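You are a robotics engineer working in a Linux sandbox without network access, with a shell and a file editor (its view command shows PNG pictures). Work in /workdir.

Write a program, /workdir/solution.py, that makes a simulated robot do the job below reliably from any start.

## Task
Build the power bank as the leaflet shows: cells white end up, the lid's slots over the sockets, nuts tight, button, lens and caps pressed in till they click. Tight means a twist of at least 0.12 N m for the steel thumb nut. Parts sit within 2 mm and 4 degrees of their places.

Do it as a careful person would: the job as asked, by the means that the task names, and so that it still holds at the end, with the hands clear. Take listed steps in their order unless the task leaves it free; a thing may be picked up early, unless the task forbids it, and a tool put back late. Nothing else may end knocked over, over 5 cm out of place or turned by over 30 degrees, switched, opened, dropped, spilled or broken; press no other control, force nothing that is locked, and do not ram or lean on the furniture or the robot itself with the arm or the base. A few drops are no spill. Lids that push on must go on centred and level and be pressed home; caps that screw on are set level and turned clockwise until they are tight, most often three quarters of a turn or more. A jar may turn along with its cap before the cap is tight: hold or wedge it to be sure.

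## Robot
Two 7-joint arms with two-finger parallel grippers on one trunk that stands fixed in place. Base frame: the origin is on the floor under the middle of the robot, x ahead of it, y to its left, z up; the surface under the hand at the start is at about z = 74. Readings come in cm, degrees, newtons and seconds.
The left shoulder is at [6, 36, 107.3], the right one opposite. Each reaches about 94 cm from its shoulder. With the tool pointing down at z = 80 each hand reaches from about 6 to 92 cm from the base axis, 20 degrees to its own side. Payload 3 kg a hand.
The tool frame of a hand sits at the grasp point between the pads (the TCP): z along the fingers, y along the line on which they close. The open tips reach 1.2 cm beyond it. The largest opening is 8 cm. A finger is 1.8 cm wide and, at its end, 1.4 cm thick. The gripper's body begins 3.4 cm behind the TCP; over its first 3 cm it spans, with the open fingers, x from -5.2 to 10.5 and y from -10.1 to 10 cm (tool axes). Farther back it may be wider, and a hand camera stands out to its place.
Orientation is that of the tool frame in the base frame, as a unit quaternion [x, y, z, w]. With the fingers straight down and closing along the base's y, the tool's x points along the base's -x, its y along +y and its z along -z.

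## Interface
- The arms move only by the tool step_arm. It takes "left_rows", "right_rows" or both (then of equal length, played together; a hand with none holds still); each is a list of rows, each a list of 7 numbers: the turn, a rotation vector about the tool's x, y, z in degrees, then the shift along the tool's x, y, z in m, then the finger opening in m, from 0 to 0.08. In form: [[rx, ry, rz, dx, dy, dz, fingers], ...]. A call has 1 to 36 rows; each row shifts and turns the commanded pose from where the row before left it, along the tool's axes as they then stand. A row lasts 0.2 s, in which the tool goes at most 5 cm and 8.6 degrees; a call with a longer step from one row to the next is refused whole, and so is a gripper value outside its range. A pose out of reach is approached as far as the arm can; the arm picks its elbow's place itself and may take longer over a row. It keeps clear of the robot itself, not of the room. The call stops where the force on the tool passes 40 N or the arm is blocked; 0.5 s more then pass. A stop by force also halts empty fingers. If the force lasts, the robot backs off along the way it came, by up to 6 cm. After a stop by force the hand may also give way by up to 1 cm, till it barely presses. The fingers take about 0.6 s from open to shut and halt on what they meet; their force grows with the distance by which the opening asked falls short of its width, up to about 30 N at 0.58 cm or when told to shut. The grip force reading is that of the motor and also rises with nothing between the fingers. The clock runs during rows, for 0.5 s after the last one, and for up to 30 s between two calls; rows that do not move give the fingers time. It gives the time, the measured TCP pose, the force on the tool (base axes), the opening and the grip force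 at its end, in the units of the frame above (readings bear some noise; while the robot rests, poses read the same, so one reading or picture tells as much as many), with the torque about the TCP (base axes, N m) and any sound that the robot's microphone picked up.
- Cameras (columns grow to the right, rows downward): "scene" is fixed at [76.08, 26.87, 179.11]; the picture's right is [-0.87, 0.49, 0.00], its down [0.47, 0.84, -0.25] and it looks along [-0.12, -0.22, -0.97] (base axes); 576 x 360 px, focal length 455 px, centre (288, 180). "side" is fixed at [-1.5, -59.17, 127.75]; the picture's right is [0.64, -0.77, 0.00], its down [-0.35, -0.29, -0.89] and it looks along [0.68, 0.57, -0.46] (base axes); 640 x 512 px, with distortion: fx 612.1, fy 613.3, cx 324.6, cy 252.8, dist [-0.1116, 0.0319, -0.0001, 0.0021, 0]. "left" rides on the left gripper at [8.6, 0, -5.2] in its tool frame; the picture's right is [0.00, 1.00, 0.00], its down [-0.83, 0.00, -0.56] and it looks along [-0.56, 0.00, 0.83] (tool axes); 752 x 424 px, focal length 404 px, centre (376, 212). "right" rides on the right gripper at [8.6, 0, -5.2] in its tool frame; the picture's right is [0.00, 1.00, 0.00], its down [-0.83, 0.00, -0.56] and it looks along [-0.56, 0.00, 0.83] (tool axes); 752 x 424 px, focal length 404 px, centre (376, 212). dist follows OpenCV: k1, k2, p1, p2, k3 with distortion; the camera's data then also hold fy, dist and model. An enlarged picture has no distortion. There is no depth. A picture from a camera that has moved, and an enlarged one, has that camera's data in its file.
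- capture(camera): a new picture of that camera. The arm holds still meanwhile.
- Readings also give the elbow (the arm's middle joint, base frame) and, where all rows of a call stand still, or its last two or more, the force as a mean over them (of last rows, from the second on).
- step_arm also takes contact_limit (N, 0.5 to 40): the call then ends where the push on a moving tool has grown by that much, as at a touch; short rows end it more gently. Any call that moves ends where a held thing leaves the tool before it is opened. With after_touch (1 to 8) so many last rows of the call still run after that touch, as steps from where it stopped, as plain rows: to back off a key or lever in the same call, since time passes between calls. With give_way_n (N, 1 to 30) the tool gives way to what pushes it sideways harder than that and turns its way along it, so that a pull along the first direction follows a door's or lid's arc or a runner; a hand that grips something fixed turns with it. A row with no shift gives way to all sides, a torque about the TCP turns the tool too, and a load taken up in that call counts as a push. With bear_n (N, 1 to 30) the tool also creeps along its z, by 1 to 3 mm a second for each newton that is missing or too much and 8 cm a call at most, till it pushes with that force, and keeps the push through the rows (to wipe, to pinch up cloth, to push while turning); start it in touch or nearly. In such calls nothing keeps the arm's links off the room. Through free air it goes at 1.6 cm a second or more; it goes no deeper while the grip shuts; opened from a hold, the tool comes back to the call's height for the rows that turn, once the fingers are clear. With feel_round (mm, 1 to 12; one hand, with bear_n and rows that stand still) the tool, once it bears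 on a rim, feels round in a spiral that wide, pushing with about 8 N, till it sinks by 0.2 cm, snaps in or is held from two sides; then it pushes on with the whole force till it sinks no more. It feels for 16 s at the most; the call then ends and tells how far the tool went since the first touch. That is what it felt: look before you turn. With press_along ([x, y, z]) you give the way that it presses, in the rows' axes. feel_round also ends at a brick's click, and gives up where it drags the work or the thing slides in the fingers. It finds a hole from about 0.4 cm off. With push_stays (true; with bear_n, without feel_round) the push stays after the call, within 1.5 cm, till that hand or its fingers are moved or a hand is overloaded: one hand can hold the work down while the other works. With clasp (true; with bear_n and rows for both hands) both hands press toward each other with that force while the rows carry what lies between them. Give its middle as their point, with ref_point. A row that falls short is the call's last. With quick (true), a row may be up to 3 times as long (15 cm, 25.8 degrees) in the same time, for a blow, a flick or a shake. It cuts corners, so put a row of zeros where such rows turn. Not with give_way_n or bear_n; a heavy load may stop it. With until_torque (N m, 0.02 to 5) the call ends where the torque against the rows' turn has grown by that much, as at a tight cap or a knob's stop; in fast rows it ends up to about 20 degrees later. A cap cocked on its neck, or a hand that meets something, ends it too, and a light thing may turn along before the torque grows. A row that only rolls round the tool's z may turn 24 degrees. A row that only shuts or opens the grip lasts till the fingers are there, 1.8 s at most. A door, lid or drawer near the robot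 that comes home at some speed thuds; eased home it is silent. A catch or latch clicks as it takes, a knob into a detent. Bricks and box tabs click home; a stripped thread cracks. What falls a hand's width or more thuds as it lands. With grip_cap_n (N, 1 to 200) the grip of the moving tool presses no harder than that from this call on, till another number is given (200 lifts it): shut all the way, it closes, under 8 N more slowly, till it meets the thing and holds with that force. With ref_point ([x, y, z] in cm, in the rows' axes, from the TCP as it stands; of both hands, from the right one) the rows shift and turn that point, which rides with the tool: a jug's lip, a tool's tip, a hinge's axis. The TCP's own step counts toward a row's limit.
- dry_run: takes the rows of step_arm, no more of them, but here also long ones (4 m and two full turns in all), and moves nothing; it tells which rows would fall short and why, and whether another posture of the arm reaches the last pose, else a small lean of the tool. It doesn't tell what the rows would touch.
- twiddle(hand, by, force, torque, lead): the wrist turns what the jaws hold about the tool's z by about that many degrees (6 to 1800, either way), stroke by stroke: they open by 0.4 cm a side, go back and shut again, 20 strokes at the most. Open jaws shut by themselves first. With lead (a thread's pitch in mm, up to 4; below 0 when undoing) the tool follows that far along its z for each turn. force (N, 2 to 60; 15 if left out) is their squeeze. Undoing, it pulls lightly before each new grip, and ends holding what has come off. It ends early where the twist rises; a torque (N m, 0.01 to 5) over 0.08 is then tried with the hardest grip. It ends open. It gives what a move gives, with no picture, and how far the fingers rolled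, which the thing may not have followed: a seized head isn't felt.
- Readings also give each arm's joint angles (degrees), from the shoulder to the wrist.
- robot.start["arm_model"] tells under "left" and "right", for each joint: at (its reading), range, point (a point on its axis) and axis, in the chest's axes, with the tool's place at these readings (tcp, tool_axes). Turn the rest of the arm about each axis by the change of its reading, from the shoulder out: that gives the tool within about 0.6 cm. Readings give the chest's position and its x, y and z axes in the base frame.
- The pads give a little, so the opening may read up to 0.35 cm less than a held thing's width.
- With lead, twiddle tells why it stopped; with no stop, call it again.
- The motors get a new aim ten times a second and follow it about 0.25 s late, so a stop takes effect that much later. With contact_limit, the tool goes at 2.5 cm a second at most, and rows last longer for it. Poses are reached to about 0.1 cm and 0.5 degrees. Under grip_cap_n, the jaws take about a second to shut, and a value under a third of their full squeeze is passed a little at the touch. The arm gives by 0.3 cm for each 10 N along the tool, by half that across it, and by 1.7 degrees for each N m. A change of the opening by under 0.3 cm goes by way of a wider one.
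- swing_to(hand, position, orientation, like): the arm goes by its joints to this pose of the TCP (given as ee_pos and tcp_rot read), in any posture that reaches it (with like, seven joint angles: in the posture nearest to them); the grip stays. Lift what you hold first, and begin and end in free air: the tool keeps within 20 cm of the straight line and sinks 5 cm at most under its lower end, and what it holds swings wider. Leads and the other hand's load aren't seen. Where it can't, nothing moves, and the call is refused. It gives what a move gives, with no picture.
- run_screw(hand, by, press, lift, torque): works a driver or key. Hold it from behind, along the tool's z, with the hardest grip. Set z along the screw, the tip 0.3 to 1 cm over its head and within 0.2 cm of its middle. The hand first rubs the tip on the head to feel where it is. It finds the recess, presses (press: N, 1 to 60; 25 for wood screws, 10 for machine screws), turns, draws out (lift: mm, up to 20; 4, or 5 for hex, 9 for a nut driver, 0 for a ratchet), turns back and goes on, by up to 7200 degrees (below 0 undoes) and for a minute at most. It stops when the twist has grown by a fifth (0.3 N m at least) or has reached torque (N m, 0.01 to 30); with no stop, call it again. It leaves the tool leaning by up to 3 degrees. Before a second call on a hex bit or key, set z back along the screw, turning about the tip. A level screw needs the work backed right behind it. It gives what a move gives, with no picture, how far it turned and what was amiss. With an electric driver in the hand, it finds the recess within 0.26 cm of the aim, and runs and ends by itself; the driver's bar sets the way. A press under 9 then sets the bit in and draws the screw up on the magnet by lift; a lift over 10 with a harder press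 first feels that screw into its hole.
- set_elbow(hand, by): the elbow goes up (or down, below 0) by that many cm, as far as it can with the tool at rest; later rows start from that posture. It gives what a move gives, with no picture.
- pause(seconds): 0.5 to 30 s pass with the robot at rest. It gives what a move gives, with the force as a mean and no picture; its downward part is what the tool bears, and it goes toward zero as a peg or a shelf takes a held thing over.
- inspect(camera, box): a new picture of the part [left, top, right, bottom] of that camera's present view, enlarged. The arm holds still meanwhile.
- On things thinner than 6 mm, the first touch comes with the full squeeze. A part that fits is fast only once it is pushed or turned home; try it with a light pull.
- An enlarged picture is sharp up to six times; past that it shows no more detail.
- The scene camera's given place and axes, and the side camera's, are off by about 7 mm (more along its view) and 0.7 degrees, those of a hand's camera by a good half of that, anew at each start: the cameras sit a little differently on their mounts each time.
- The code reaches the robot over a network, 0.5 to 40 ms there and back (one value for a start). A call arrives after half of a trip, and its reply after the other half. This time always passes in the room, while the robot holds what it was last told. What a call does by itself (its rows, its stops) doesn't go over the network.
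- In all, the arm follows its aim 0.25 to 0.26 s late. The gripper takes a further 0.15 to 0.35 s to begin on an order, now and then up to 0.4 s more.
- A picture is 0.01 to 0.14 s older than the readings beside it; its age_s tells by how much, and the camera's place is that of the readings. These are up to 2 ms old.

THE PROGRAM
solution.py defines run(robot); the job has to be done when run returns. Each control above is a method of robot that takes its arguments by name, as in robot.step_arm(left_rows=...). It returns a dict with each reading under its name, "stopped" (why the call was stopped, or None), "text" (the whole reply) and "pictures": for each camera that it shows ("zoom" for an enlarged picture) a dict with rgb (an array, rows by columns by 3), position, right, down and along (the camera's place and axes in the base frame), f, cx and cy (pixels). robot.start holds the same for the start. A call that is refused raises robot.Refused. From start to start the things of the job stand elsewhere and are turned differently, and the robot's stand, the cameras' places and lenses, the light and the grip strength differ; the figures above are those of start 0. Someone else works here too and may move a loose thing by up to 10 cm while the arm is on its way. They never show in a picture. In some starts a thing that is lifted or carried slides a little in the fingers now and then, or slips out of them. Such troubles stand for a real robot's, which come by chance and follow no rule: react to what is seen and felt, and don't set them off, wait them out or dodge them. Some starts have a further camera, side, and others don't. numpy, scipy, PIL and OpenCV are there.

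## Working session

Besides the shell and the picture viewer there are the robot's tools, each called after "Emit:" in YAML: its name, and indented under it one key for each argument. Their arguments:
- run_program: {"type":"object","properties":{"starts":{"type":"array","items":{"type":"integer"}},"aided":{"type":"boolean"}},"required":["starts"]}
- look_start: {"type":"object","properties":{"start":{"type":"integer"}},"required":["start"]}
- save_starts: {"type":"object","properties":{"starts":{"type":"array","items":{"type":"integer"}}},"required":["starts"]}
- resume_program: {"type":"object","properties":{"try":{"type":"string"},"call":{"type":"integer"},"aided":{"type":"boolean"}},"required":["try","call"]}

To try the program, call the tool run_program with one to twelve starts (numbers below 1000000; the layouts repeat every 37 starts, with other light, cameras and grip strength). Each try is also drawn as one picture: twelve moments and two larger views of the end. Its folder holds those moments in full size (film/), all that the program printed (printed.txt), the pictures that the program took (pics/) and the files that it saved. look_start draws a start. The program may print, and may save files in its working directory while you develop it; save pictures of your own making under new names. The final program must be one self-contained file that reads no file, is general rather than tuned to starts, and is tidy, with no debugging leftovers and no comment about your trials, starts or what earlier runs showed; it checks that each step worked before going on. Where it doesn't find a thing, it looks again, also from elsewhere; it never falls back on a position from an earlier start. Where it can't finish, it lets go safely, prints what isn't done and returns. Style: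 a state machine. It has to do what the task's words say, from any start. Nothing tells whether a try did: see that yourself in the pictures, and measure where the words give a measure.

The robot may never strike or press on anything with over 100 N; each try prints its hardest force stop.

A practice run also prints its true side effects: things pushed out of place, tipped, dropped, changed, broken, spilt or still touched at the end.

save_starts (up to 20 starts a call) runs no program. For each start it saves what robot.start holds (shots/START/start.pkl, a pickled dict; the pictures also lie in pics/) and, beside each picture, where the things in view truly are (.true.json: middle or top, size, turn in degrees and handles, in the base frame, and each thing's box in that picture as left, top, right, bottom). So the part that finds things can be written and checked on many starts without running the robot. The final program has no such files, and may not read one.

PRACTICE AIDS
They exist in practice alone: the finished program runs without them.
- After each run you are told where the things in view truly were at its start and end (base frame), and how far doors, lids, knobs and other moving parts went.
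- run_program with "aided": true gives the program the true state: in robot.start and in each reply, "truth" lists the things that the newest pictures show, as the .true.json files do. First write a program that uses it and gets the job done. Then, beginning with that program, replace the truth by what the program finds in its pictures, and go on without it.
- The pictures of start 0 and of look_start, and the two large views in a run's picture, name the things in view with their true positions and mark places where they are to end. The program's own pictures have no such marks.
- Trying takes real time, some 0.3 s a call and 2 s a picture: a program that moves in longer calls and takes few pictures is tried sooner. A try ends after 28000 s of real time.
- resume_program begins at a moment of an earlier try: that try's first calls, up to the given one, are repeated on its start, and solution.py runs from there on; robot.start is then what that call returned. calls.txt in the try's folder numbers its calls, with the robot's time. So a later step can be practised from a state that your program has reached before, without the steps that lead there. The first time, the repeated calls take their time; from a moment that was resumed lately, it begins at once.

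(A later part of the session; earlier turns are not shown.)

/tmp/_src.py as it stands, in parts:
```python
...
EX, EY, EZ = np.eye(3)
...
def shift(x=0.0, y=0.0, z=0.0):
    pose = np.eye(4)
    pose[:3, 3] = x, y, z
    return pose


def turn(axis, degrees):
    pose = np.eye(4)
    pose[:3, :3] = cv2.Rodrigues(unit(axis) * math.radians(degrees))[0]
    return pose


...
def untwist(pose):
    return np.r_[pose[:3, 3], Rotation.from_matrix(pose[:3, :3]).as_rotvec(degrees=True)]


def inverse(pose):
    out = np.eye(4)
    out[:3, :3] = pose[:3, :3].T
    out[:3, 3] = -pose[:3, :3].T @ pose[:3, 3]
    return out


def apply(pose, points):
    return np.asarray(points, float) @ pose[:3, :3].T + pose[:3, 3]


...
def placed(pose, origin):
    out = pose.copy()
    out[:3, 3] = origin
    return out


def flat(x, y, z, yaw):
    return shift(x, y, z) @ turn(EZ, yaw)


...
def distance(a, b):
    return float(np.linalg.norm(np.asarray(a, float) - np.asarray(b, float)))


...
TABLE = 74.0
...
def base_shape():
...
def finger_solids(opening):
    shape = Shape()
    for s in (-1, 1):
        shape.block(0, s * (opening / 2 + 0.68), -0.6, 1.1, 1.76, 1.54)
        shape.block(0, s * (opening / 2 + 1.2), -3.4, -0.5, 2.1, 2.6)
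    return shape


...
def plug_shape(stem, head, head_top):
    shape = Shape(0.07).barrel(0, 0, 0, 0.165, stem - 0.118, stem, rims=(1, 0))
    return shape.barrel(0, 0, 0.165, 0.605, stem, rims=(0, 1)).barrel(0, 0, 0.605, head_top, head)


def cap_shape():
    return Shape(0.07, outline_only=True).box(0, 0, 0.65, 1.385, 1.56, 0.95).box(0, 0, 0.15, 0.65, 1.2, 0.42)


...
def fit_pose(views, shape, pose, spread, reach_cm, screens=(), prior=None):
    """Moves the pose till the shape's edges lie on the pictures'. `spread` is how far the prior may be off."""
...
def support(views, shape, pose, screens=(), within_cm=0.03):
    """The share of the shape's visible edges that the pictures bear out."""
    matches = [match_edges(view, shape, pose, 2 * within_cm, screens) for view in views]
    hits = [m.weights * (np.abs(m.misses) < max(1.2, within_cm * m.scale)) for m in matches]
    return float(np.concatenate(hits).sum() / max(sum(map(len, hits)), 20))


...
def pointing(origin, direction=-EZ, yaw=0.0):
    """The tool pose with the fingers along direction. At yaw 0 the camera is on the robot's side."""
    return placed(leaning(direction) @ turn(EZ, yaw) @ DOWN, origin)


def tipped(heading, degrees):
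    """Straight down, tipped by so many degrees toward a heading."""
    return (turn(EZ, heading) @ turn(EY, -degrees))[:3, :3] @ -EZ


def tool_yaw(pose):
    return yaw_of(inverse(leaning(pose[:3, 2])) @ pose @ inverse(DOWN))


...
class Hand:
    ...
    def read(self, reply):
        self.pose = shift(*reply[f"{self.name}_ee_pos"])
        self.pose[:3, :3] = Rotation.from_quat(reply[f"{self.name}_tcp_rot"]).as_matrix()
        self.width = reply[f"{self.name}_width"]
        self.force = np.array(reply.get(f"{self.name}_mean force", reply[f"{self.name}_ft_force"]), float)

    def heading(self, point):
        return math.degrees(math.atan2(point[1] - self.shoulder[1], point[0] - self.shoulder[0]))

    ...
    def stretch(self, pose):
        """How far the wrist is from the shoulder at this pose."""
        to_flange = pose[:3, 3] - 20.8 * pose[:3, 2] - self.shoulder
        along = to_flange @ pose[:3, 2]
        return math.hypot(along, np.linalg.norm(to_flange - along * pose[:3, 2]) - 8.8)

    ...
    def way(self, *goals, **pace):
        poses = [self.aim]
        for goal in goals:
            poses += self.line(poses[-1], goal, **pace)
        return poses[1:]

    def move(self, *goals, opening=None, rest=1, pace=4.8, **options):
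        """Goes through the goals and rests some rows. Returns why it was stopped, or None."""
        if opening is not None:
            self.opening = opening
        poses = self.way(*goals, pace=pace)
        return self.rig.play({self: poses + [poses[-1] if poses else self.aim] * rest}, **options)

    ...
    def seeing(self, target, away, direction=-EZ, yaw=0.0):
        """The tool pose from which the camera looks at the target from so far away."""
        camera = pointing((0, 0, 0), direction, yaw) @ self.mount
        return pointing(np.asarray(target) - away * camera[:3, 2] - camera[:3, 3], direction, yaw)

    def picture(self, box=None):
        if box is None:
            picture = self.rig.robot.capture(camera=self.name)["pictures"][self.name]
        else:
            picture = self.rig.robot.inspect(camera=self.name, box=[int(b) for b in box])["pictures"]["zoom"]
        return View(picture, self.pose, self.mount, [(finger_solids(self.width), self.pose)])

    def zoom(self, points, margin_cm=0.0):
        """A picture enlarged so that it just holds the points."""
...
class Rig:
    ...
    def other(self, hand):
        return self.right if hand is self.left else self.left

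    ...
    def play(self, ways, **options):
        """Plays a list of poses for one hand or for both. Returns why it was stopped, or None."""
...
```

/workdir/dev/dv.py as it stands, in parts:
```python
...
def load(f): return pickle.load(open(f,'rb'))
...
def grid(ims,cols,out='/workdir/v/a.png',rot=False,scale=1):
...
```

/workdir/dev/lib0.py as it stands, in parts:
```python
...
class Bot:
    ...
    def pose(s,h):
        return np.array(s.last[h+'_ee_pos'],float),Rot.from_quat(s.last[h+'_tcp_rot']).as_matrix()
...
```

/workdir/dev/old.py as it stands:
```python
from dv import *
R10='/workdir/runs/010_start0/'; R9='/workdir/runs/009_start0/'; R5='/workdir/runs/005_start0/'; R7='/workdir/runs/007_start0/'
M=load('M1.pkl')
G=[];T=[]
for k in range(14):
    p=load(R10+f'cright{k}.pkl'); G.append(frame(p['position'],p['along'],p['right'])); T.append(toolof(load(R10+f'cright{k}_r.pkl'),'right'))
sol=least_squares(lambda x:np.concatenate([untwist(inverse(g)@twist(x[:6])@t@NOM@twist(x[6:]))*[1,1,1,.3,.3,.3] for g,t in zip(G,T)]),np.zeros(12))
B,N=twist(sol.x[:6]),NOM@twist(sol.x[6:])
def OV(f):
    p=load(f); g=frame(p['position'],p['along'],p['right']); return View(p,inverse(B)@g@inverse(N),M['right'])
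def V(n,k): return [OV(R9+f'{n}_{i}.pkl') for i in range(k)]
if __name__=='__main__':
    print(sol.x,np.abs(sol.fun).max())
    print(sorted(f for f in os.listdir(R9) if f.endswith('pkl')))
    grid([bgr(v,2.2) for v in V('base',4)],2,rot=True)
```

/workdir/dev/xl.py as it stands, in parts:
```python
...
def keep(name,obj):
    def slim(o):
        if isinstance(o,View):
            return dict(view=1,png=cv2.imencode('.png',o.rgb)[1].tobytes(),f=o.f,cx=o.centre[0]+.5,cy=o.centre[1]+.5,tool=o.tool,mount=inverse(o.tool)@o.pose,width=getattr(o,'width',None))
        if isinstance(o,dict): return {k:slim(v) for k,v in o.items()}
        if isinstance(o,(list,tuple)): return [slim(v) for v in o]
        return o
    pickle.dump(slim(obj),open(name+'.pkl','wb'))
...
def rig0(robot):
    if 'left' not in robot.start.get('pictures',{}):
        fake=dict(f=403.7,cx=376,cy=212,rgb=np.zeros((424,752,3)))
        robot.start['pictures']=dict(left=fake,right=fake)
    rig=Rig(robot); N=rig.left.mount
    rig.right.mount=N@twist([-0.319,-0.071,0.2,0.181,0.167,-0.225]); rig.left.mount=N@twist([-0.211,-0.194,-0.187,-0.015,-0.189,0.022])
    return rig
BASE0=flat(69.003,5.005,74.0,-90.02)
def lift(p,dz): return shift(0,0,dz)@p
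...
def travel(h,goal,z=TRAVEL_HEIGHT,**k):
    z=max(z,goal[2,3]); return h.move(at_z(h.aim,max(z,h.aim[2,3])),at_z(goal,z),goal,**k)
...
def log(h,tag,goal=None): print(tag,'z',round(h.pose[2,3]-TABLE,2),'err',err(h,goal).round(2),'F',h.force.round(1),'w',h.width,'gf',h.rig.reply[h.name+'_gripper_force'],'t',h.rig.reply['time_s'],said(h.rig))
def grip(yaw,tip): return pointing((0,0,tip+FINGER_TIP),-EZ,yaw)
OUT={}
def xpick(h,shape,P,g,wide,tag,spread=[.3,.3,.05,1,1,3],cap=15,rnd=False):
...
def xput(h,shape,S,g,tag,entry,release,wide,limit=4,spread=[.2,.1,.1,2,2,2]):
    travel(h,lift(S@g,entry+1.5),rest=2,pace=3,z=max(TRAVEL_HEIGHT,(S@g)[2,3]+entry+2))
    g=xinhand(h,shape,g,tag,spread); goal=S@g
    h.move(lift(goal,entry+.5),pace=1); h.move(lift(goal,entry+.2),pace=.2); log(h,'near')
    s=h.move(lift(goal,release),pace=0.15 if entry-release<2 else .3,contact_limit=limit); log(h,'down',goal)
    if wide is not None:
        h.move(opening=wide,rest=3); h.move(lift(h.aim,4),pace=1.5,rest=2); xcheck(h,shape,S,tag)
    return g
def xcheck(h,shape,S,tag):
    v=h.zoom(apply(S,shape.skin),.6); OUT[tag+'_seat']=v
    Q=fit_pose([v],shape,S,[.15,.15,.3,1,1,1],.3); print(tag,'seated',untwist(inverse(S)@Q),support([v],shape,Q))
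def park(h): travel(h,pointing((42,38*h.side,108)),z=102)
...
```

```bash
cd /workdir; cat dev/e7.py dev/e8.py; cat dev/t9.py | head -40; df -h /workdir /tmp | head; du -sh runs; git add -A src dev/*.py >/dev/null 2>&1; git commit -qm wip; python3 - <<'E'
import json,glob
for s in range(37):
    d=json.load(open(f'/workdir/shots/{s}/pics/000_scene.true.json'))['things']
    g=lambda n:[t for t in d if n in t['name']]
    f=lambda t:(t['centre'][0],t['centre'][1],t['yaw'])
    print(s,[f(t) for n in('charging','socket','lid') for t in g(n)],sorted({t['name'] for t in d}-{'lithium cell','upright charging board','contact bar','socket board','aluminium sleeve','power bank lid','steel thumb nut'}))
E
```

```text
def run(robot):
    rig=Rig(robot); out=[]
    def station(h,x,y,z=120):
        return h.seeing((x,y,TABLE),z-TABLE,tipped(0,34.3),180)
    for h in rig.hands: h.opening=8
    for x,ys in((50,(20,-30)),(78,(14,-26))):
        ways={h:h.way(placed(h.aim,np.r_[h.aim[:2,3],max(h.aim[2,3],110)]),station(h,x,y)) for h,y in zip(rig.hands,ys)}
        for h,y in zip(rig.hands,ys): print(h.can_go(station(h,x,y))['text'][-400:])
        print(rig.play({h:w+w[-1:]*2 for h,w in ways.items()}),said(rig))
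        for h in rig.hands:
            print(h.name,untwist(inverse(h.aim)@h.pose),h.roll(h.pose),h.stretch(h.pose),rig.reply[h.name+'_joint angles'])
            for i in range(2):
                for j in range(2): out.append(h.picture([i*376,j*212,i*376+376,j*212+212]))
    print(rig.right.can_go(pointing((95,-30,76)))['text'][-600:])
    print(rig.right.can_go(pointing((60,-30,76),yaw=-115))['text'][-600:])
    keep('survey',dict(views=out,truth=rig.reply.get('truth')))
def run(robot):
    rig=rig0(robot); h=rig.left; out={}
    rig.right.move(pointing((42,-38,108)))
    travel(h,pointing((45,30,76.2)),opening=0); log(h,'above')
    h.move(pointing((45,30,74.8)),pace=0.1,contact_limit=3); log(h,'touch shut')
    h.move(rest=3); log(h,'rest')
    h.move(pointing((45,30,76.2)),opening=3,rest=3)
    h.move(pointing((45,30,74.8)),pace=0.1,contact_limit=3); log(h,'touch open')
    h.move(rest=3); log(h,'rest')
    cell=cell_shape()
    C=[(69.9,34.7,74),(69.1,23.9,74),(58.2,2.9,74),(56.5,39.7,74)]
    for k,(c,X) in enumerate(zip(C,(-3.15,3.15,-1.05,1.05))):
        P=flat(*c,0); g=grip(0,6.5-0.9)
        travel(h,lift(P@g,4),opening=4,rest=2)
        v=h.zoom(apply(P,cell.skin),.6); P=fit_pose([v],cell,P,[.3,.3,.02,.3,.3,.01],.3); print('cell',P[:3,3],support([v],cell,P))
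        P=flat(*P[:3,3],0)
        h.move(P@g,pace=2); log(h,'at')
        h.move(opening=0,rest=1,grip_cap_n=[200,15,10,200][k]); log(h,'shut')
        h.move(rest=2); log(h,'shut2')
        S=BASE0@flat(X,1.65,1.08,90); goal=S@g
        travel(h,lift(goal,3.5),rest=2); log(h,'over')
        v=h.zoom(apply(h.pose@inverse(g),cell.skin),.6); out[f'in{k}']=v
        Q=fit_pose([v],cell,h.pose@inverse(g),[.2,.1,.1,2,2,.01],.2); g2=inverse(Q)@h.pose; print('in hand',untwist(g@inverse(g2)),support([v],cell,Q))
        h.move(lift(goal,1.9),pace=1); log(h,'near')
        for dz in (1.3,1.0)+((.5,0.1,-.1) if k<2 else ()):
            s=h.move(lift(goal,dz),pace=0.2,contact_limit=4); log(h,f'dz{dz}',goal)
            if s: break
        h.move(opening=2.6,rest=3); log(h,'open',goal)
        h.move(lift(goal,5),pace=2,rest=2)
        v=h.zoom(apply(S,cell.skin),.6); out[f'seat{k}']=v
        Q=fit_pose([v],cell,S,[.1,.1,.3,1,1,.01],.3); print('seated',untwist(inverse(S)@Q),support([v],cell,Q))
    keep('out',out)
from old import *
ims=[]
def go(name,vs,b,p,pose=('x','y','z','yaw','tx'),fixed=(),gain=1.3,n=1,r0=.4):
    print(name)
    import io,contextlib
    with contextlib.redirect_stdout(io.StringIO()):
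        p=dimfit([(vs,b,())],p,[r0,r0*.7,r0*.5,.15,.1],fixed=[k for k in p if k not in pose or k in fixed])
    p=dimfit([(vs,b,())],p,[.12,0.1,0.08,0.06,0.04,0.03,0.03],fixed=fixed,sig=.05)
    ims.extend(overlay(v,[b(p)],gain=gain)[:,126:626] for v in vs[:n]); return p
def sb(p):
    s=Shape(0.1913)
    s.box(0,0,-p['t'],0,p['L'],p['W'],corner=.35)
    for a in(-1,1): s.circle(a*3.8,0,0,p['hr']); s.box(a*1.3,-1.7,0,p['uh'],p['ul'],p['uw'])
    s.box(0,0,0,p['dh'],p['dl'],p['dw']); s.box(-1.3,1.7,0,p['oh'],p['ol'],p['ol'])
    return s,flat(p['x'],p['y'],p['z'],p['yaw'])
go('sb',V('sb',3),sb,dict(x=67.5,y=-12,z=76.35,yaw=-90,t=.16,L=8.8,W=5,hr=.285,uh=.7,ul=1.36,uw=.53,dh=.77,dl=3,dw=1.39,oh=.54,ol=.8),n=2)
def up(p):
    s=Shape(0.1913)
    s.box(0,0,-4.9,0,p['L'],p['t'],foot=False)
    return s,flat(p['x'],p['y'],p['z'],p['yaw'])@turn(EX,p['tx'])
go('up',V('up',3),up,dict(x=76.35,y=-12,z=80.4,yaw=-90,tx=-3,t=.16,L=5.8),n=3)
def bar(p):
    s=Shape(0.1913)
    s.box(0,0,0,p['H'],p['L'],p['W']); s.rectangle(0,0,p['H'],p['l'],p['w'])
    for k in range(4): s.circle((k-1.5)*p['p'],0,p['H'],p['r'])
    return s,flat(p['x'],p['y'],74,p['yaw'])
go('bar',V('bar',3),bar,dict(x=60.7,y=-37.9,yaw=8,H=.9,L=8.5,W=2.2,l=7.6,w=.7,p=2.1,r=.2))
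def cell(p):
    s=Shape(0.1913)
    s.barrel(0,0,p['z0'],p['H']-.1,p['R'],rims=(True,False)); s.circle(0,0,p['H'],p['r']); s.circle(0,0,p['H'],p['r2'])
    return s,flat(p['x'],p['y'],74,0)
go('cell',V('cell',2),cell,dict(x=58.2,y=2.9,z0=0.05,H=6.5,R=.92,r=.75,r2=.38))
def lid(p):
    s=Shape(0.1913).box(0,0,-p['t'],0,p['L'],p['W'],corner=.5)
    for a in(-1,1): s.circle(a*3.8,0,0,p['hr']); s.rectangle(a*1.3,-1.7,0,p['sl'],p['sw'])
    s.circle(-1.3,1.7,0,p['br']).circle(1.3,1.7,0,p['lr']).rectangle(0,0,0,p['wl'],p['ww'])
    return s,flat(p['x'],p['y'],p['z'],p['yaw'])
go('lid',[OV(R7+f'cal{k}.pkl') for k in range(10)]+V('lid',2),lid,dict(x=74.5,y=-26,z=76.85,yaw=-90,t=.7,L=9.6,W=6,hr=.28,sl=1.25,sw=.5,br=.37,lr=.52,wl=3,ww=1.2),n=2)
grid(ims,3,rot=True)
Filesystem      Size  Used Avail Use% Mounted on
/dev/vda        252G  2.1G   80G   3% /
/dev/vda        252G  2.1G   80G   3% /
529M	runs
0 [(76.2, -12.0, -90.0), (67.5, -12.0, -90.0), (74.5, -26.0, -90.0)] []
1 [(75.1, -23.6, -91.0), (66.4, -23.4, -91.0), (73.1, -37.6, -91.0)] []
2 [(76.2, -27.0, -90.0), (67.5, -27.0, -90.0), (74.5, -41.0, -90.0)] []
3 [(76.2, -22.0, -90.0), (67.5, -22.0, -90.0), (74.5, -36.0, -90.0)] []
4 [(76.2, -12.0, -90.0), (67.5, -12.0, -90.0), (74.5, -26.0, -90.0)] []
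5 [(86.2, -27.0, -90.0), (77.5, -27.0, -90.0), (84.5, -41.0, -90.0)] []
6 [(76.2, -12.0, -90.0), (67.5, -12.0, -90.0), (74.5, -26.0, -90.0)] []
7 [(76.2, -12.0, -90.0), (67.5, -12.0, -90.0), (74.5, -26.0, -90.0)] []
8 [(76.2, -22.0, -90.0), (67.5, -22.0, -90.0), (74.5, -36.0, -90.0)] []
9 [(76.2, -17.0, -90.0), (67.5, -17.0, -90.0), (74.5, -31.0, -90.0)] []
10 [(76.2, -12.0, -90.0), (67.5, -12.0, -90.0), (74.5, -26.0, -90.0)] []
11 [(76.2, -17.0, -90.0), (67.5, -17.0, -90.0), (74.5, -31.0, -90.0)] []
12 [(76.2, -27.0, -90.0), (67.5, -27.0, -90.0), (74.5, -41.0, -90.0)] []
13 [(76.2, -22.0, -90.0), (67.5, -22.0, -90.0), (74.5, -36.0, -90.0)] []
14 [(81.2, -27.0, -90.0), (72.5, -27.0, -90.0), (79.5, -41.0, -90.0)] []
15 [(86.2, -27.0, -90.0), (77.5, -27.0, -90.0), (84.5, -41.0, -90.0)] []
16 [(76.2, -12.0, -90.0), (67.5, -12.0, -90.0), (74.5, -26.0, -90.0)] []
17 [(81.2, -27.0, -90.0), (72.5, -27.0, -90.0), (79.5, -41.0, -90.0)] []
18 [(76.2, -12.0, -90.0), (67.5, -12.0, -90.0), (74.5, -26.0, -90.0)] []
19 [(78.1, -20.3, -98.0), (69.5, -19.0, -98.0), (74.4, -33.9, -98.0)] []
20 [(85.6, -29.5, -96.0), (77.0, -28.6, -96.0), (82.4, -43.3, -96.0)] []
21 [(86.2, -27.0, -90.0), (77.5, -27.0, -90.0), (84.5, -41.0, -90.0)] []
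22 [(76.2, -32.0, -90.0), (67.5, -32.0, -90.0), (74.5, -46.0, -90.0)] []
23 [(76.2, -32.0, -90.0), (67.5, -32.0, -90.0), (74.5, -46.0, -90.0)] []
24 [(81.2, -27.0, -90.0), (72.5, -27.0, -90.0), (79.5, -41.0, -90.0)] []
25 [(76.2, -22.0, -90.0), (67.5, -22.0, -90.0), (74.5, -36.0, -90.0)] []
26 [(76.2, -22.0, -90.0), (67.5, -22.0, -90.0), (74.5, -36.0, -90.0)] []
27 [(76.2, -22.0, -90.0), (67.5, -22.0, -90.0), (74.5, -36.0, -90.0)] []
28 [(79.7, -22.1, -88.0), (71.1, -22.4, -88.0), (78.5, -36.2, -88.0)] []
29 [(76.2, -12.0, -90.0), (67.5, -12.0, -90.0), (74.5, -26.0, -90.0)] []
30 [(76.2, -12.0, -90.0), (67.5, -12.0, -90.0), (74.5, -26.0, -90.0)] []
31 [(76.2, -27.0, -90.0), (67.5, -27.0, -90.0), (74.5, -41.0, -90.0)] []
32 [(76.2, -22.0, -90.0), (67.5, -22.0, -90.0), (74.5, -36.0, -90.0)] []
33 [(81.3, -26.8, -96.0), (72.7, -26.0, -96.0), (78.2, -40.6, -96.0)] []
34 [(80.9, -29.0, -93.0), (72.3, -28.6, -93.0), (78.7, -42.9, -93.0)] []
35 [(80.4, -15.0, -90.0), (71.7, -15.1, -90.0), (78.8, -29.1, -90.0)] []
36 [(81.2, -12.0, -90.0), (72.5, -12.0, -90.0), (79.5, -26.0, -90.0)] []bash: git: command not found
```

```bash
cd /workdir; mkdir -p backup; cp -r src backup/src_0800; cat > dev/e18.py <<'E'
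def run(robot):
    rig=Rig(robot); T={}; out=dict(survey=[],cal={},close=[])
    def note(r):
        for t in r.get('truth') or []:
            L=T.setdefault(t['name'],[])
            L[:]=[u for u in L if distance(u['centre'],t['centre'])>1.0]+[t]
    ins=robot.inspect; cap=robot.capture
    class R:
        start=robot.start
        def __getattr__(s,k):
            def f(**a):
                r=getattr(robot,k)(**a); note(r); s.last=r; return r
            return f
    rig.robot=R()
    for h in rig.hands: h.opening=8
    for x,ys in((48,(18,-28)),(76,(16,-28))):
        ways={h:h.way(placed(h.aim,np.r_[h.aim[:2,3],max(h.aim[2,3],110)]),h.seeing((x,y,TABLE),46,tipped(0,34.3),180)) for h,y in zip(rig.hands,ys)}
        s=rig.play({h:w+w[-1:]*2 for h,w in ways.items()})
        if s: print(s)
        for h in rig.hands:
            out['survey'].append(dict(hand=h.name,full=h.picture(),tiles=[h.picture([i,j,i+420,j+237]) for i in(0,332) for j in(0,187)]))
    out['truth0']={k:list(v) for k,v in T.items()}
    b=T['power bank base'][0]; B=flat(*b['centre'][:2],74,b['yaw']); sk=apply(B,base_shape().skin)
    small=[t for n in('steel thumb nut','power button','torch lens','dust cap','contact bar') for t in T.get(n,[])]
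    for h in rig.hands:
        o=rig.other(h); o.move(pointing((40,42*o.side,112),-EZ,0) if h is rig.right else pointing((45,42*o.side,114),tipped(0,34),180))
        vs=[]; c=apply(B,(0,0,3)); hd=h.heading(c)
        for az,el,dist in((175,80,27),(90,56,27),(0,56,28),(-45,56,27),(0,35,32)):
            yaw=hd-h.side*az if az else 0; d=tipped(yaw if az<170 else yaw+180,abs(56-el))
            travel(h,h.seeing(c,dist,d,yaw),rest=2,z=h.aim[2,3] if vs else 104,opening=4); vs.append(h.zoom(sk,1.0))
        out['cal'][h.name]=dict(views=vs,finger=h.picture([200,226,552,424]))
        for t in small:
            c=np.array(t['centre'])
            if (c[1]>-8)!=(h is rig.left): continue
            hd=h.heading(c); m=5.5 if 'bar' in t['name'] else 2.2; vs=[]
            for yaw,tips in((hd+180,(34.3,)),(hd-90*h.side,(0,10,20,30,40)),(hd,(0,10,20,30))):
                for tip in tips:
                    G=h.seeing(c,27,tipped(hd,tip),yaw)
                    if h.stretch(G)<70: break
                h.move(G,rest=2,opening=8); vs.append(h.zoom([c],m))
            out['close'].append(dict(hand=h.name,name=t['name'],views=vs,truth=[u for u in rig.robot.last.get('truth',[]) if u['name']==t['name'] and distance(u['centre'],c)<2],first=t))
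        h.move(lift(h.aim,10))
    out['truth1']=T
    keep('out',out)
E
dev/mk dev/e18.py
```

```text
751 solution.py
```

Emit:
run_program:
  starts: [185,186]
  aided: true

```text
start 185: the program crashed; ended at 10 s after 22 calls; force stops 0; side effects: none; picture: runs/028_start185/film.png
truly, at the start (base frame, cm): lithium cell middle [56.5, 39.7, 77.2], turned 61.0 degrees; lithium cell middle [51.1, 18.5, 77.6], turned -53.0 degrees; lithium cell middle [50.4, 14.1, 77.6], turned -6.0 degrees; lithium cell middle [49.6, 9.8, 77.6], turned 41.0 degrees; lithium cell middle [69.9, 34.7, 77.2], turned 99.0 degrees; lithium cell middle [69.1, 23.9, 77.2], turned -17.0 degrees; lithium cell middle [55.1, 13.3, 77.6], turned -178.0 degrees; lithium cell middle [58.2, 2.9, 77.2], turned -129.0 degrees; upright charging board middle [76.2, -12.0, 77.4], turned -90.0 degrees; contact bar middle [60.7, -37.9, 74.4], turned 8.0 degrees; contact bar middle [81.7, -18.2, 74.4], turned 103.0 degrees; socket board middle [67.5, -12.0, 76.7], turned -90.0 degrees; aluminium sleeve middle [77.5, 24.6, 77.9], turned -53.0 degrees; power bank lid middle [74.5, -26.0, 76.5], turned -90.0 degrees; steel thumb nut middle [62.9, 18.7, 74.6], turned 131.0 degrees; steel thumb nut middle [39.2, -23.1, 74.6], turned -148.0 degrees
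truly, at the end (base frame, cm): lithium cell middle [56.5, 39.7, 77.2], turned 61.0 degrees; lithium cell middle [51.1, 18.5, 77.6], turned -53.0 degrees; lithium cell middle [50.4, 14.1, 77.6], turned -6.0 degrees; lithium cell middle [49.6, 9.8, 77.6], turned 41.0 degrees; lithium cell middle [69.9, 34.7, 77.2], turned 99.0 degrees; lithium cell middle [69.1, 23.9, 77.2], turned -17.0 degrees; lithium cell middle [55.1, 13.3, 77.6], turned -178.0 degrees; lithium cell middle [58.2, 2.9, 77.2], turned -129.0 degrees; upright charging board middle [76.2, -12.0, 77.4], turned -90.0 degrees; contact bar middle [60.7, -37.9, 74.4], turned 8.0 degrees; contact bar middle [81.7, -18.2, 74.4], turned 103.0 degrees; socket board middle [67.5, -12.0, 76.7], turned -90.0 degrees; aluminium sleeve middle [77.5, 24.6, 77.9], turned -53.0 degrees; power bank lid middle [74.5, -26.0, 76.5], turned -90.0 degrees; steel thumb nut middle [62.9, 18.7, 74.6], turned 131.0 degrees; steel thumb nut middle [39.2, -23.1, 74.6], turned -148.0 degrees
Traceback (most recent call last):
  File "solution.py", line 730, in run
    b=T['power bank base'][0]; B=flat(*b['centre'][:2],74,b['yaw']); sk=apply(B,base_shape().skin)
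      ~^^^^^^^^^^^^^^^^^^^
KeyError: 'power bank base'

start 186: the program crashed; ended at 9 s after 22 calls; force stops 0; side effects: none; picture: runs/028_start186/film.png
truly, at the start (base frame, cm): lithium cell middle [45.3, 18.7, 77.2], turned -35.0 degrees; lithium cell middle [60.6, 20.2, 77.6], turned -43.0 degrees; lithium cell middle [54.8, 18.1, 77.2], turned -36.0 degrees; lithium cell middle [51.4, 7.6, 77.2], turned -117.0 degrees; lithium cell middle [72.0, 23.8, 77.2], turned -160.0 degrees; lithium cell middle [65.4, 20.2, 77.6], turned 145.0 degrees; lithium cell middle [61.2, 3.6, 77.2], turned 47.0 degrees; lithium cell middle [78.4, 0.8, 77.2], turned 165.0 degrees; upright charging board middle [75.1, -23.6, 77.4], turned -91.0 degrees; contact bar middle [58.7, -10.0, 74.4], turned -125.0 degrees; contact bar middle [44.7, -42.0, 74.4], turned 37.0 degrees; socket board middle [66.4, -23.4, 76.7], turned -91.0 degrees; aluminium sleeve middle [82.0, 28.1, 77.9], turned 96.0 degrees; power bank lid middle [73.1, -37.6, 76.5], turned -91.0 degrees; steel thumb nut middle [65.3, -33.5, 76.0], turned -53.0 degrees; steel thumb nut middle [71.8, -20.9, 76.0], turned -58.0 degrees
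truly, at the end (base frame, cm): lithium cell middle [45.3, 18.7, 77.2], turned -35.0 degrees; lithium cell middle [60.6, 20.2, 77.6], turned -43.0 degrees; lithium cell middle [54.8, 18.1, 77.2], turned -36.0 degrees; lithium cell middle [51.4, 7.6, 77.2], turned -117.0 degrees; lithium cell middle [72.0, 23.8, 77.2], turned -160.0 degrees; lithium cell middle [65.4, 20.2, 77.6], turned 145.0 degrees; lithium cell middle [61.2, 3.6, 77.2], turned 47.0 degrees; lithium cell middle [78.4, 0.8, 77.2], turned 165.0 degrees; upright charging board middle [75.1, -23.6, 77.4], turned -91.0 degrees; contact bar middle [58.7, -10.0, 74.4], turned -125.0 degrees; contact bar middle [44.7, -42.0, 74.4], turned 37.0 degrees; socket board middle [66.4, -23.4, 76.7], turned -91.0 degrees; aluminium sleeve middle [82.0, 28.1, 77.9], turned 96.0 degrees; power bank lid middle [73.1, -37.6, 76.5], turned -91.0 degrees; steel thumb nut middle [65.3, -33.5, 76.0], turned -53.0 degrees; steel thumb nut middle [71.8, -20.9, 76.0], turned -58.0 degrees
Traceback (most recent call last):
  File "solution.py", line 730, in run
    b=T['power bank base'][0]; B=flat(*b['centre'][:2],74,b['yaw']); sk=apply(B,base_shape().skin)
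      ~^^^^^^^^^^^^^^^^^^^
KeyError: 'power bank base'
```

```bash
cd /workdir; ls runs/028_start185 runs/028_start185/pics | head -50; cat > dev/e19.py <<'E'
def run(robot):
    import collections
    def names(tag,r): print(tag,dict(collections.Counter(t['name'][-8:] for t in r.get('truth') or [])),list(r['pictures']))
    rig=Rig(robot); names('start',robot.start)
    names('pause',robot.pause(seconds=.5))
    h=rig.left; h.move(h.seeing((65,0,TABLE),30,tipped(0,34.3),180)); names('move',rig.reply)
    names('cap',robot.capture(camera='left')); names('insp',robot.inspect(camera='left',box=[300,150,450,240]))
    names('pause',robot.pause(seconds=.5)); names('scene',robot.inspect(camera='scene',box=[200,100,400,240]))
    names('elbow',robot.set_elbow(hand='left',by=1))
E
dev/mk dev/e19.py
```

```text
runs/028_start185:
calls.txt
film
film.png
pics
printed.txt
solution.py

runs/028_start185/pics:
000_left.json
000_left.png
000_right.json
000_right.png
000_scene.json
000_scene.png
000_side.json
000_side.png
003_left.json
003_left.png
004_zoom.json
004_zoom.png
005_zoom.json
005_zoom.png
006_zoom.json
006_zoom.png
007_zoom.json
007_zoom.png
008_right.json
008_right.png
009_zoom.json
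009_zoom.png
010_zoom.json
010_zoom.png
011_zoom.json
011_zoom.png
012_zoom.json
012_zoom.png
014_left.json
014_left.png
015_zoom.json
015_zoom.png
016_zoom.json
016_zoom.png
017_zoom.json
017_zoom.png
018_zoom.json
018_zoom.png
019_right.json
019_right.png
020_zoom.json
716 solution.py
```

Emit:
resume_program:
  try: "runs/028_start185"
  call: 1
  aided: true

```text
start 185: the program crashed; ended at 7 s after 0 calls; force stops 0; side effects: none; picture: runs/029_start185/film.png
truly, at the start (base frame, cm): lithium cell middle [56.5, 39.7, 77.2], turned 61.0 degrees; lithium cell middle [51.1, 18.5, 77.6], turned -53.0 degrees; lithium cell middle [50.4, 14.1, 77.6], turned -6.0 degrees; lithium cell middle [49.6, 9.8, 77.6], turned 41.0 degrees; lithium cell middle [69.9, 34.7, 77.2], turned 99.0 degrees; lithium cell middle [69.1, 23.9, 77.2], turned -17.0 degrees; lithium cell middle [55.1, 13.3, 77.6], turned -178.0 degrees; lithium cell middle [58.2, 2.9, 77.2], turned -129.0 degrees; upright charging board middle [76.2, -12.0, 77.4], turned -90.0 degrees; contact bar middle [60.7, -37.9, 74.4], turned 8.0 degrees; contact bar middle [81.7, -18.2, 74.4], turned 103.0 degrees; socket board middle [67.5, -12.0, 76.7], turned -90.0 degrees; aluminium sleeve middle [77.5, 24.6, 77.9], turned -53.0 degrees; power bank lid middle [74.5, -26.0, 76.5], turned -90.0 degrees; steel thumb nut middle [62.9, 18.7, 74.6], turned 131.0 degrees; steel thumb nut middle [39.2, -23.1, 74.6], turned -148.0 degrees
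truly, at the end (base frame, cm): lithium cell middle [56.5, 39.7, 77.2], turned 61.0 degrees; lithium cell middle [51.1, 18.5, 77.6], turned -53.0 degrees; lithium cell middle [50.4, 14.1, 77.6], turned -6.0 degrees; lithium cell middle [49.6, 9.8, 77.6], turned 41.0 degrees; lithium cell middle [69.9, 34.7, 77.2], turned 99.0 degrees; lithium cell middle [69.1, 23.9, 77.2], turned -17.0 degrees; lithium cell middle [55.1, 13.3, 77.6], turned -178.0 degrees; lithium cell middle [58.2, 2.9, 77.2], turned -129.0 degrees; upright charging board middle [76.2, -12.0, 77.4], turned -90.0 degrees; contact bar middle [60.7, -37.9, 74.4], turned 8.0 degrees; contact bar middle [81.7, -18.2, 74.4], turned 103.0 degrees; socket board middle [67.5, -12.0, 76.7], turned -90.0 degrees; aluminium sleeve middle [77.5, 24.6, 77.9], turned -53.0 degrees; power bank lid middle [74.5, -26.0, 76.5], turned -90.0 degrees; steel thumb nut middle [62.9, 18.7, 74.6], turned 131.0 degrees; steel thumb nut middle [39.2, -23.1, 74.6], turned -148.0 degrees
Traceback (most recent call last):
  File "solution.py", line 711, in run
    rig=Rig(robot); names('start',robot.start)
  File "solution.py", line 602, in __init__
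    self.left, self.right = self.hands = [Hand(self, "left"), Hand(self, "right")]
                                          ~~~~^^^^^^^^^^^^^^
  File "solution.py", line 521, in __init__
    picture = rig.robot.start["pictures"][name]
              ~~~~~~~~~~~~~~~~~~~~~~~~~~~^^^^^^
KeyError: 'left'
```

```bash
cd /workdir; sed -i 's/rig=Rig(robot); names/rig=rig0(robot); names/' dev/e19.py; dev/mk dev/e19.py
```

```text
716 solution.py
```

Emit:
resume_program:
  try: "runs/028_start185"
  call: 1
  aided: true

```text
start 185: the program ran to its end; ended at 12 s after 7 calls; force stops 0; side effects: none; picture: runs/030_start185/film.png
truly, at the start (base frame, cm): lithium cell middle [56.5, 39.7, 77.2], turned 61.0 degrees; lithium cell middle [51.1, 18.5, 77.6], turned -53.0 degrees; lithium cell middle [50.4, 14.1, 77.6], turned -6.0 degrees; lithium cell middle [49.6, 9.8, 77.6], turned 41.0 degrees; lithium cell middle [69.9, 34.7, 77.2], turned 99.0 degrees; lithium cell middle [69.1, 23.9, 77.2], turned -17.0 degrees; lithium cell middle [55.1, 13.3, 77.6], turned -178.0 degrees; lithium cell middle [58.2, 2.9, 77.2], turned -129.0 degrees; upright charging board middle [76.2, -12.0, 77.4], turned -90.0 degrees; contact bar middle [60.7, -37.9, 74.4], turned 8.0 degrees; contact bar middle [81.7, -18.2, 74.4], turned 103.0 degrees; socket board middle [67.5, -12.0, 76.7], turned -90.0 degrees; aluminium sleeve middle [77.5, 24.6, 77.9], turned -53.0 degrees; power bank lid middle [74.5, -26.0, 76.5], turned -90.0 degrees; steel thumb nut middle [62.9, 18.7, 74.6], turned 131.0 degrees; steel thumb nut middle [39.2, -23.1, 74.6], turned -148.0 degrees
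truly, at the end (base frame, cm): lithium cell middle [56.5, 39.7, 77.2], turned 61.0 degrees; lithium cell middle [51.1, 18.5, 77.6], turned -53.0 degrees; lithium cell middle [50.4, 14.1, 77.6], turned -6.0 degrees; lithium cell middle [49.6, 9.8, 77.6], turned 41.0 degrees; lithium cell middle [69.9, 34.7, 77.2], turned 99.0 degrees; lithium cell middle [69.1, 23.9, 77.2], turned -17.0 degrees; lithium cell middle [55.1, 13.3, 77.6], turned -178.0 degrees; lithium cell middle [58.2, 2.9, 77.2], turned -129.0 degrees; upright charging board middle [76.2, -12.0, 77.4], turned -90.0 degrees; contact bar middle [60.7, -37.9, 74.4], turned 8.0 degrees; contact bar middle [81.7, -18.2, 74.4], turned 103.0 degrees; socket board middle [67.5, -12.0, 76.7], turned -90.0 degrees; aluminium sleeve middle [77.5, 24.6, 77.9], turned -53.0 degrees; power bank lid middle [74.5, -26.0, 76.5], turned -90.0 degrees; steel thumb nut middle [62.9, 18.7, 74.6], turned 131.0 degrees; steel thumb nut middle [39.2, -23.1, 74.6], turned -148.0 degrees
start {'ium cell': 8, 'ng board': 1, 'tact bar': 2, 'et board': 1, 'm sleeve': 1, 'bank lid': 1, 'humb nut': 2} ['left', 'right']
pause {'ium cell': 8, 'ng board': 1, 'tact bar': 2, 'et board': 1, 'm sleeve': 1, 'bank lid': 1, 'humb nut': 2} []
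move {'ium cell': 8, 'ng board': 1, 'tact bar': 2, 'et board': 1, 'm sleeve': 1, 'bank lid': 1, 'humb nut': 2} []
cap {'ium cell': 8, 'ng board': 1, 'tact bar': 2, 'et board': 1, 'm sleeve': 1, 'bank lid': 1, 'humb nut': 2} ['left']
insp {'ium cell': 8, 'ng board': 1, 'tact bar': 2, 'et board': 1, 'm sleeve': 1, 'bank lid': 1, 'humb nut': 2} ['zoom']
pause {'ium cell': 8, 'ng board': 1, 'tact bar': 2, 'et board': 1, 'm sleeve': 1, 'bank lid': 1, 'humb nut': 2} []
scene {'ium cell': 8, 'ng board': 1, 'tact bar': 2, 'et board': 1, 'm sleeve': 1, 'bank lid': 1, 'humb nut': 2} ['zoom']
elbow {'ium cell': 8, 'ng board': 1, 'tact bar': 2, 'et board': 1, 'm sleeve': 1, 'bank lid': 1, 'humb nut': 2} []
```

```bash
cd /workdir; cat runs/028_start186/pics/004_zoom.json; cat > dev/t11.py <<'E'
exec(open('/workdir/dev/dv.py').read())
ims=[]
for r in ('028_start186','028_start185'):
    for f in sorted(glob.glob(f'/workdir/runs/{r}/pics/0*_[lr]*.png'))[2:]: ims.append(cv2.imread(f))
grid([ims[i] for i in (2,3,0,1,6,7,4,5)],2,rot=False,scale=.9)
E
python3 dev/t11.py
```

```text
{"position": [47.89, 18.05, 120.02], "right": [-0.001, -1.0, 0.0004], "down": [-1.0, 0.001, -0.0063], "along": [0.0063, -0.0004, -1.0], "f": 722.2, "cx": 672.7, "cy": 379.3, "age_s": 0.022}
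```

View /workdir/v/a.png

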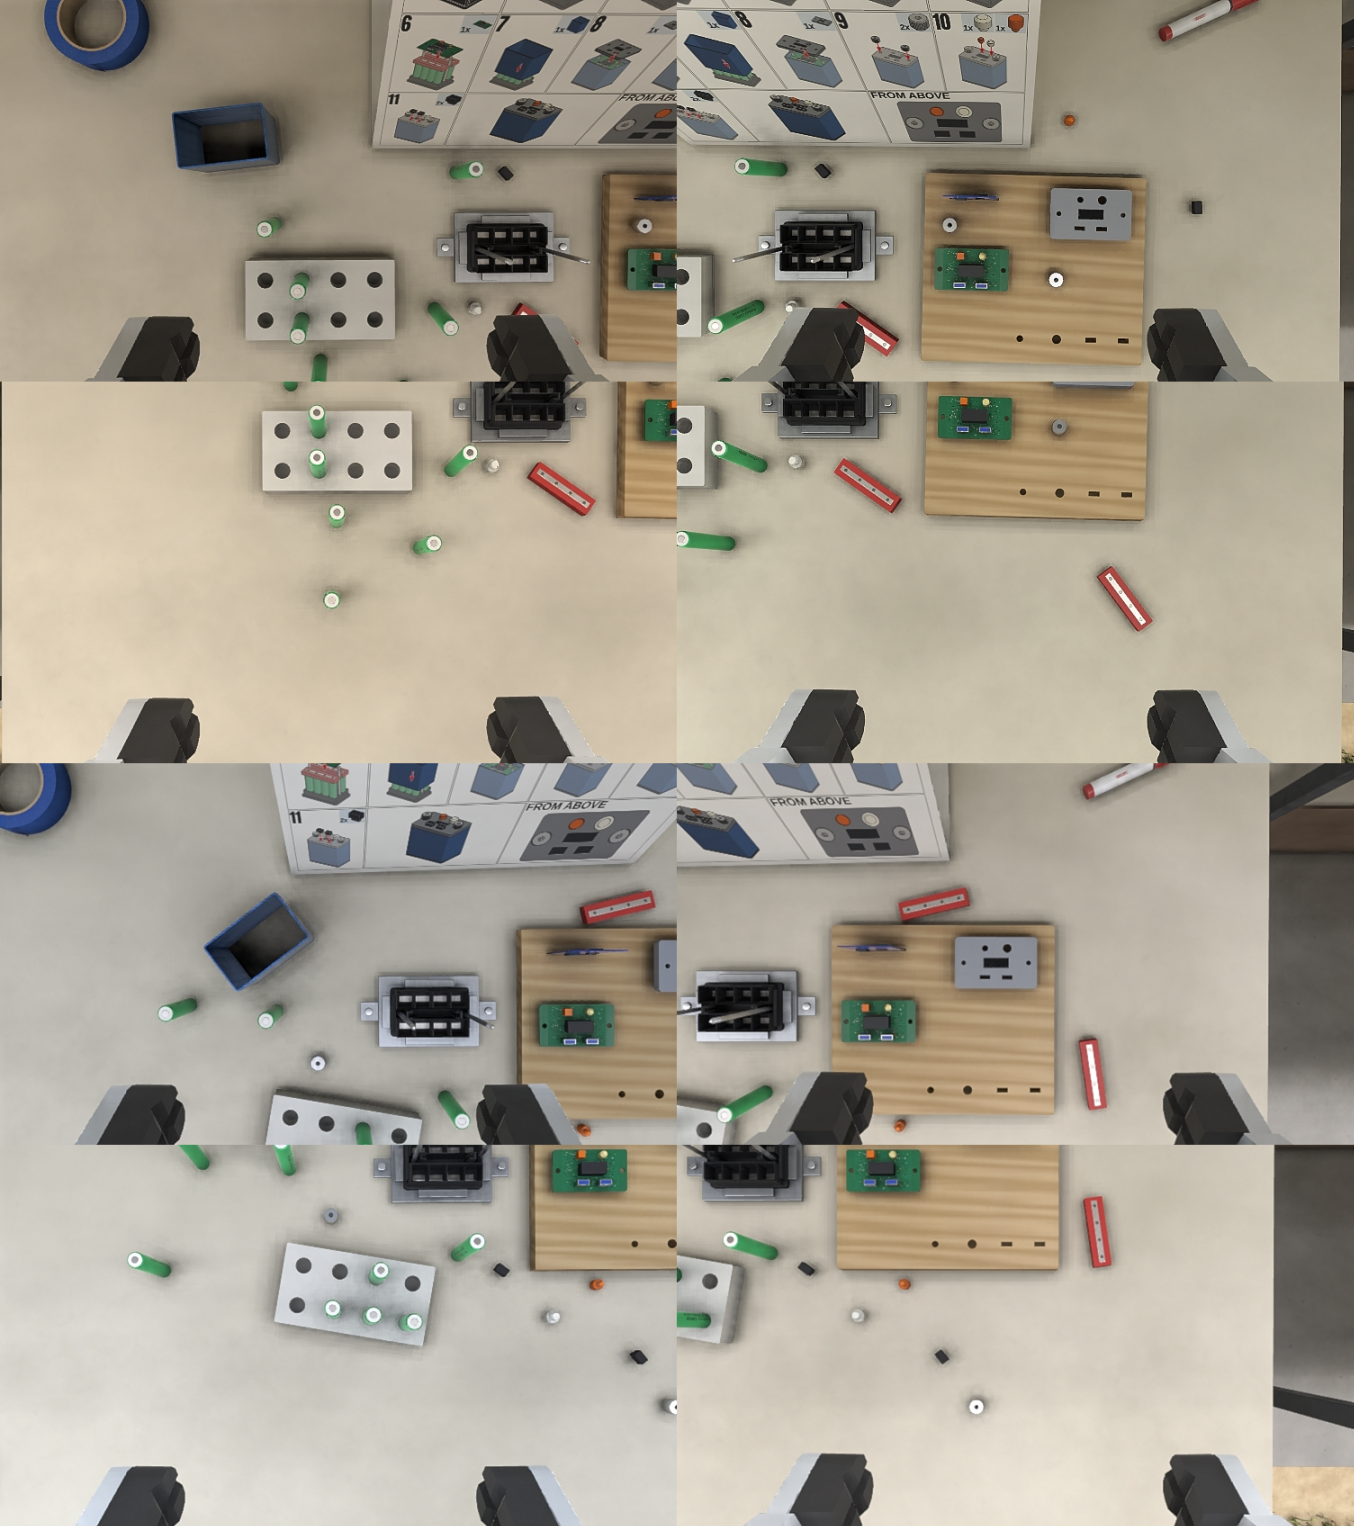

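```bash
cd /workdir; cat > dev/e20.py <<'E'
def press(h,S,top,tag):
    P=pointing(apply(S,(0,0,top+1.2)),-EZ,tool_yaw(h.aim))
    h.move(lift(P,1.5),opening=h.width+.8,rest=1); h.move(opening=0,rest=1,grip_cap_n=200)
    h.move(lift(P,.7),pace=.4)
    for lim in (3,10,20):
        h.move(lift(P,-.6),pace=.1,contact_limit=lim); log(h,tag+f'press{lim}',P)
    h.move(lift(P,4),pace=2,rest=2)
def run(robot):
    rig=rig0(robot); a,b=rig.right,rig.left
    b.move(lift(b.aim,8)); park(b)
    FLIP=turn(EX,180)
    for tag,shape,xy,total,X,wide in (('bu',plug_shape(.347,.647,1.315),(54.21,-14.01),1.393,-1.3,1.8),('le',plug_shape(.498,.8,1.3),(50.31,-8.36),1.54,1.3,2.0)):
        P=flat(*xy,74+total,0)@FLIP
        g=FLIP@grip(0,-.53)
        g=xpick(a,shape,P,g,wide,tag,cap=15,rnd=True); log(a,'lifted')
        A=pointing((52,-2,100),EY,0)
        gb=grip(0,.69); best=None
        Bg=A@inverse(g)@min((turn(EZ,k)@gb for k in(0,180)),key=lambda q:(A@inverse(g)@q)[0,0])
        far=Bg@shift(0,0,-4)
        a.move(lift(a.aim,10),pace=3)
        b.opening=wide+.8
        w={a:a.way(A,pace=3),b:b.way(Bg@shift(0,0,-10),far)}
        print(rig.play({h:p+p[-1:]*2 for h,p in w.items()})); log(a,'A'); log(b,'B')
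        P=a.pose@inverse(g); vs=[h.zoom(apply(P,shape.skin),.5) for h in(a,b)]; OUT[tag+'_ho']=vs
        sc=[(finger_solids(a.width),a.pose)]
        Q=fit_pose(vs,shape,P,[.1,.1,.1,3,3,.01],.15,sc); print('ho',untwist(inverse(P)@Q),support(vs,shape,Q,sc)); OUT[tag+'_hop']=Q
        Bg=Q@inverse(P)@Bg
        b.move(Bg@shift(0,0,-1),pace=1); b.move(Bg,pace=.2,contact_limit=3); log(b,'Bat')
        b.move(opening=0,grip_cap_n=15); log(b,'Bshut'); log(a,'A')
        g=inverse(Q)@b.pose
        a.move(opening=wide,rest=2); a.move(a.aim@shift(0,0,-6),pace=2); log(b,'Bhas')
        w={a:a.way(pointing((45,-25,100))),b:b.way(pointing((58,8,98)),pace=3)}; rig.play(w)
        S=BASE0@flat(X,1.7,9.53-.605,90); S=S@turn(EZ,-tool_yaw(S@g))
        g=xput(b,shape,S,g,tag,.62,-.1,None,limit=8,spread=[.15,.1,.1,3,3,.01])
        b.move(opening=wide+.4,rest=2); b.move(lift(b.aim,3),rest=2); xcheck(b,shape,S,tag)
        press(b,S,total,tag); xcheck(b,shape,S,tag+'2'); park(b)
    cap=cap_shape(); S=BASE0@flat(-1.3,-1.7,9.53-.65,0)
    g=xpick(b,cap,flat(56.014,-2.069,74,53),grip(0,.72),2.2,'cap',cap=15); log(b,'lifted')
    g=xput(b,cap,S,g,'cap',.65,-.1,None,limit=8)
    b.move(opening=1.6,rest=2); b.move(lift(b.aim,3),rest=2); xcheck(b,cap,S,'cap'); press(b,S,1.385,'cap'); xcheck(b,cap,S,'cap2')
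    keep('out',OUT)
E
dev/mk dev/e20.py
```

```text
748 solution.py
```

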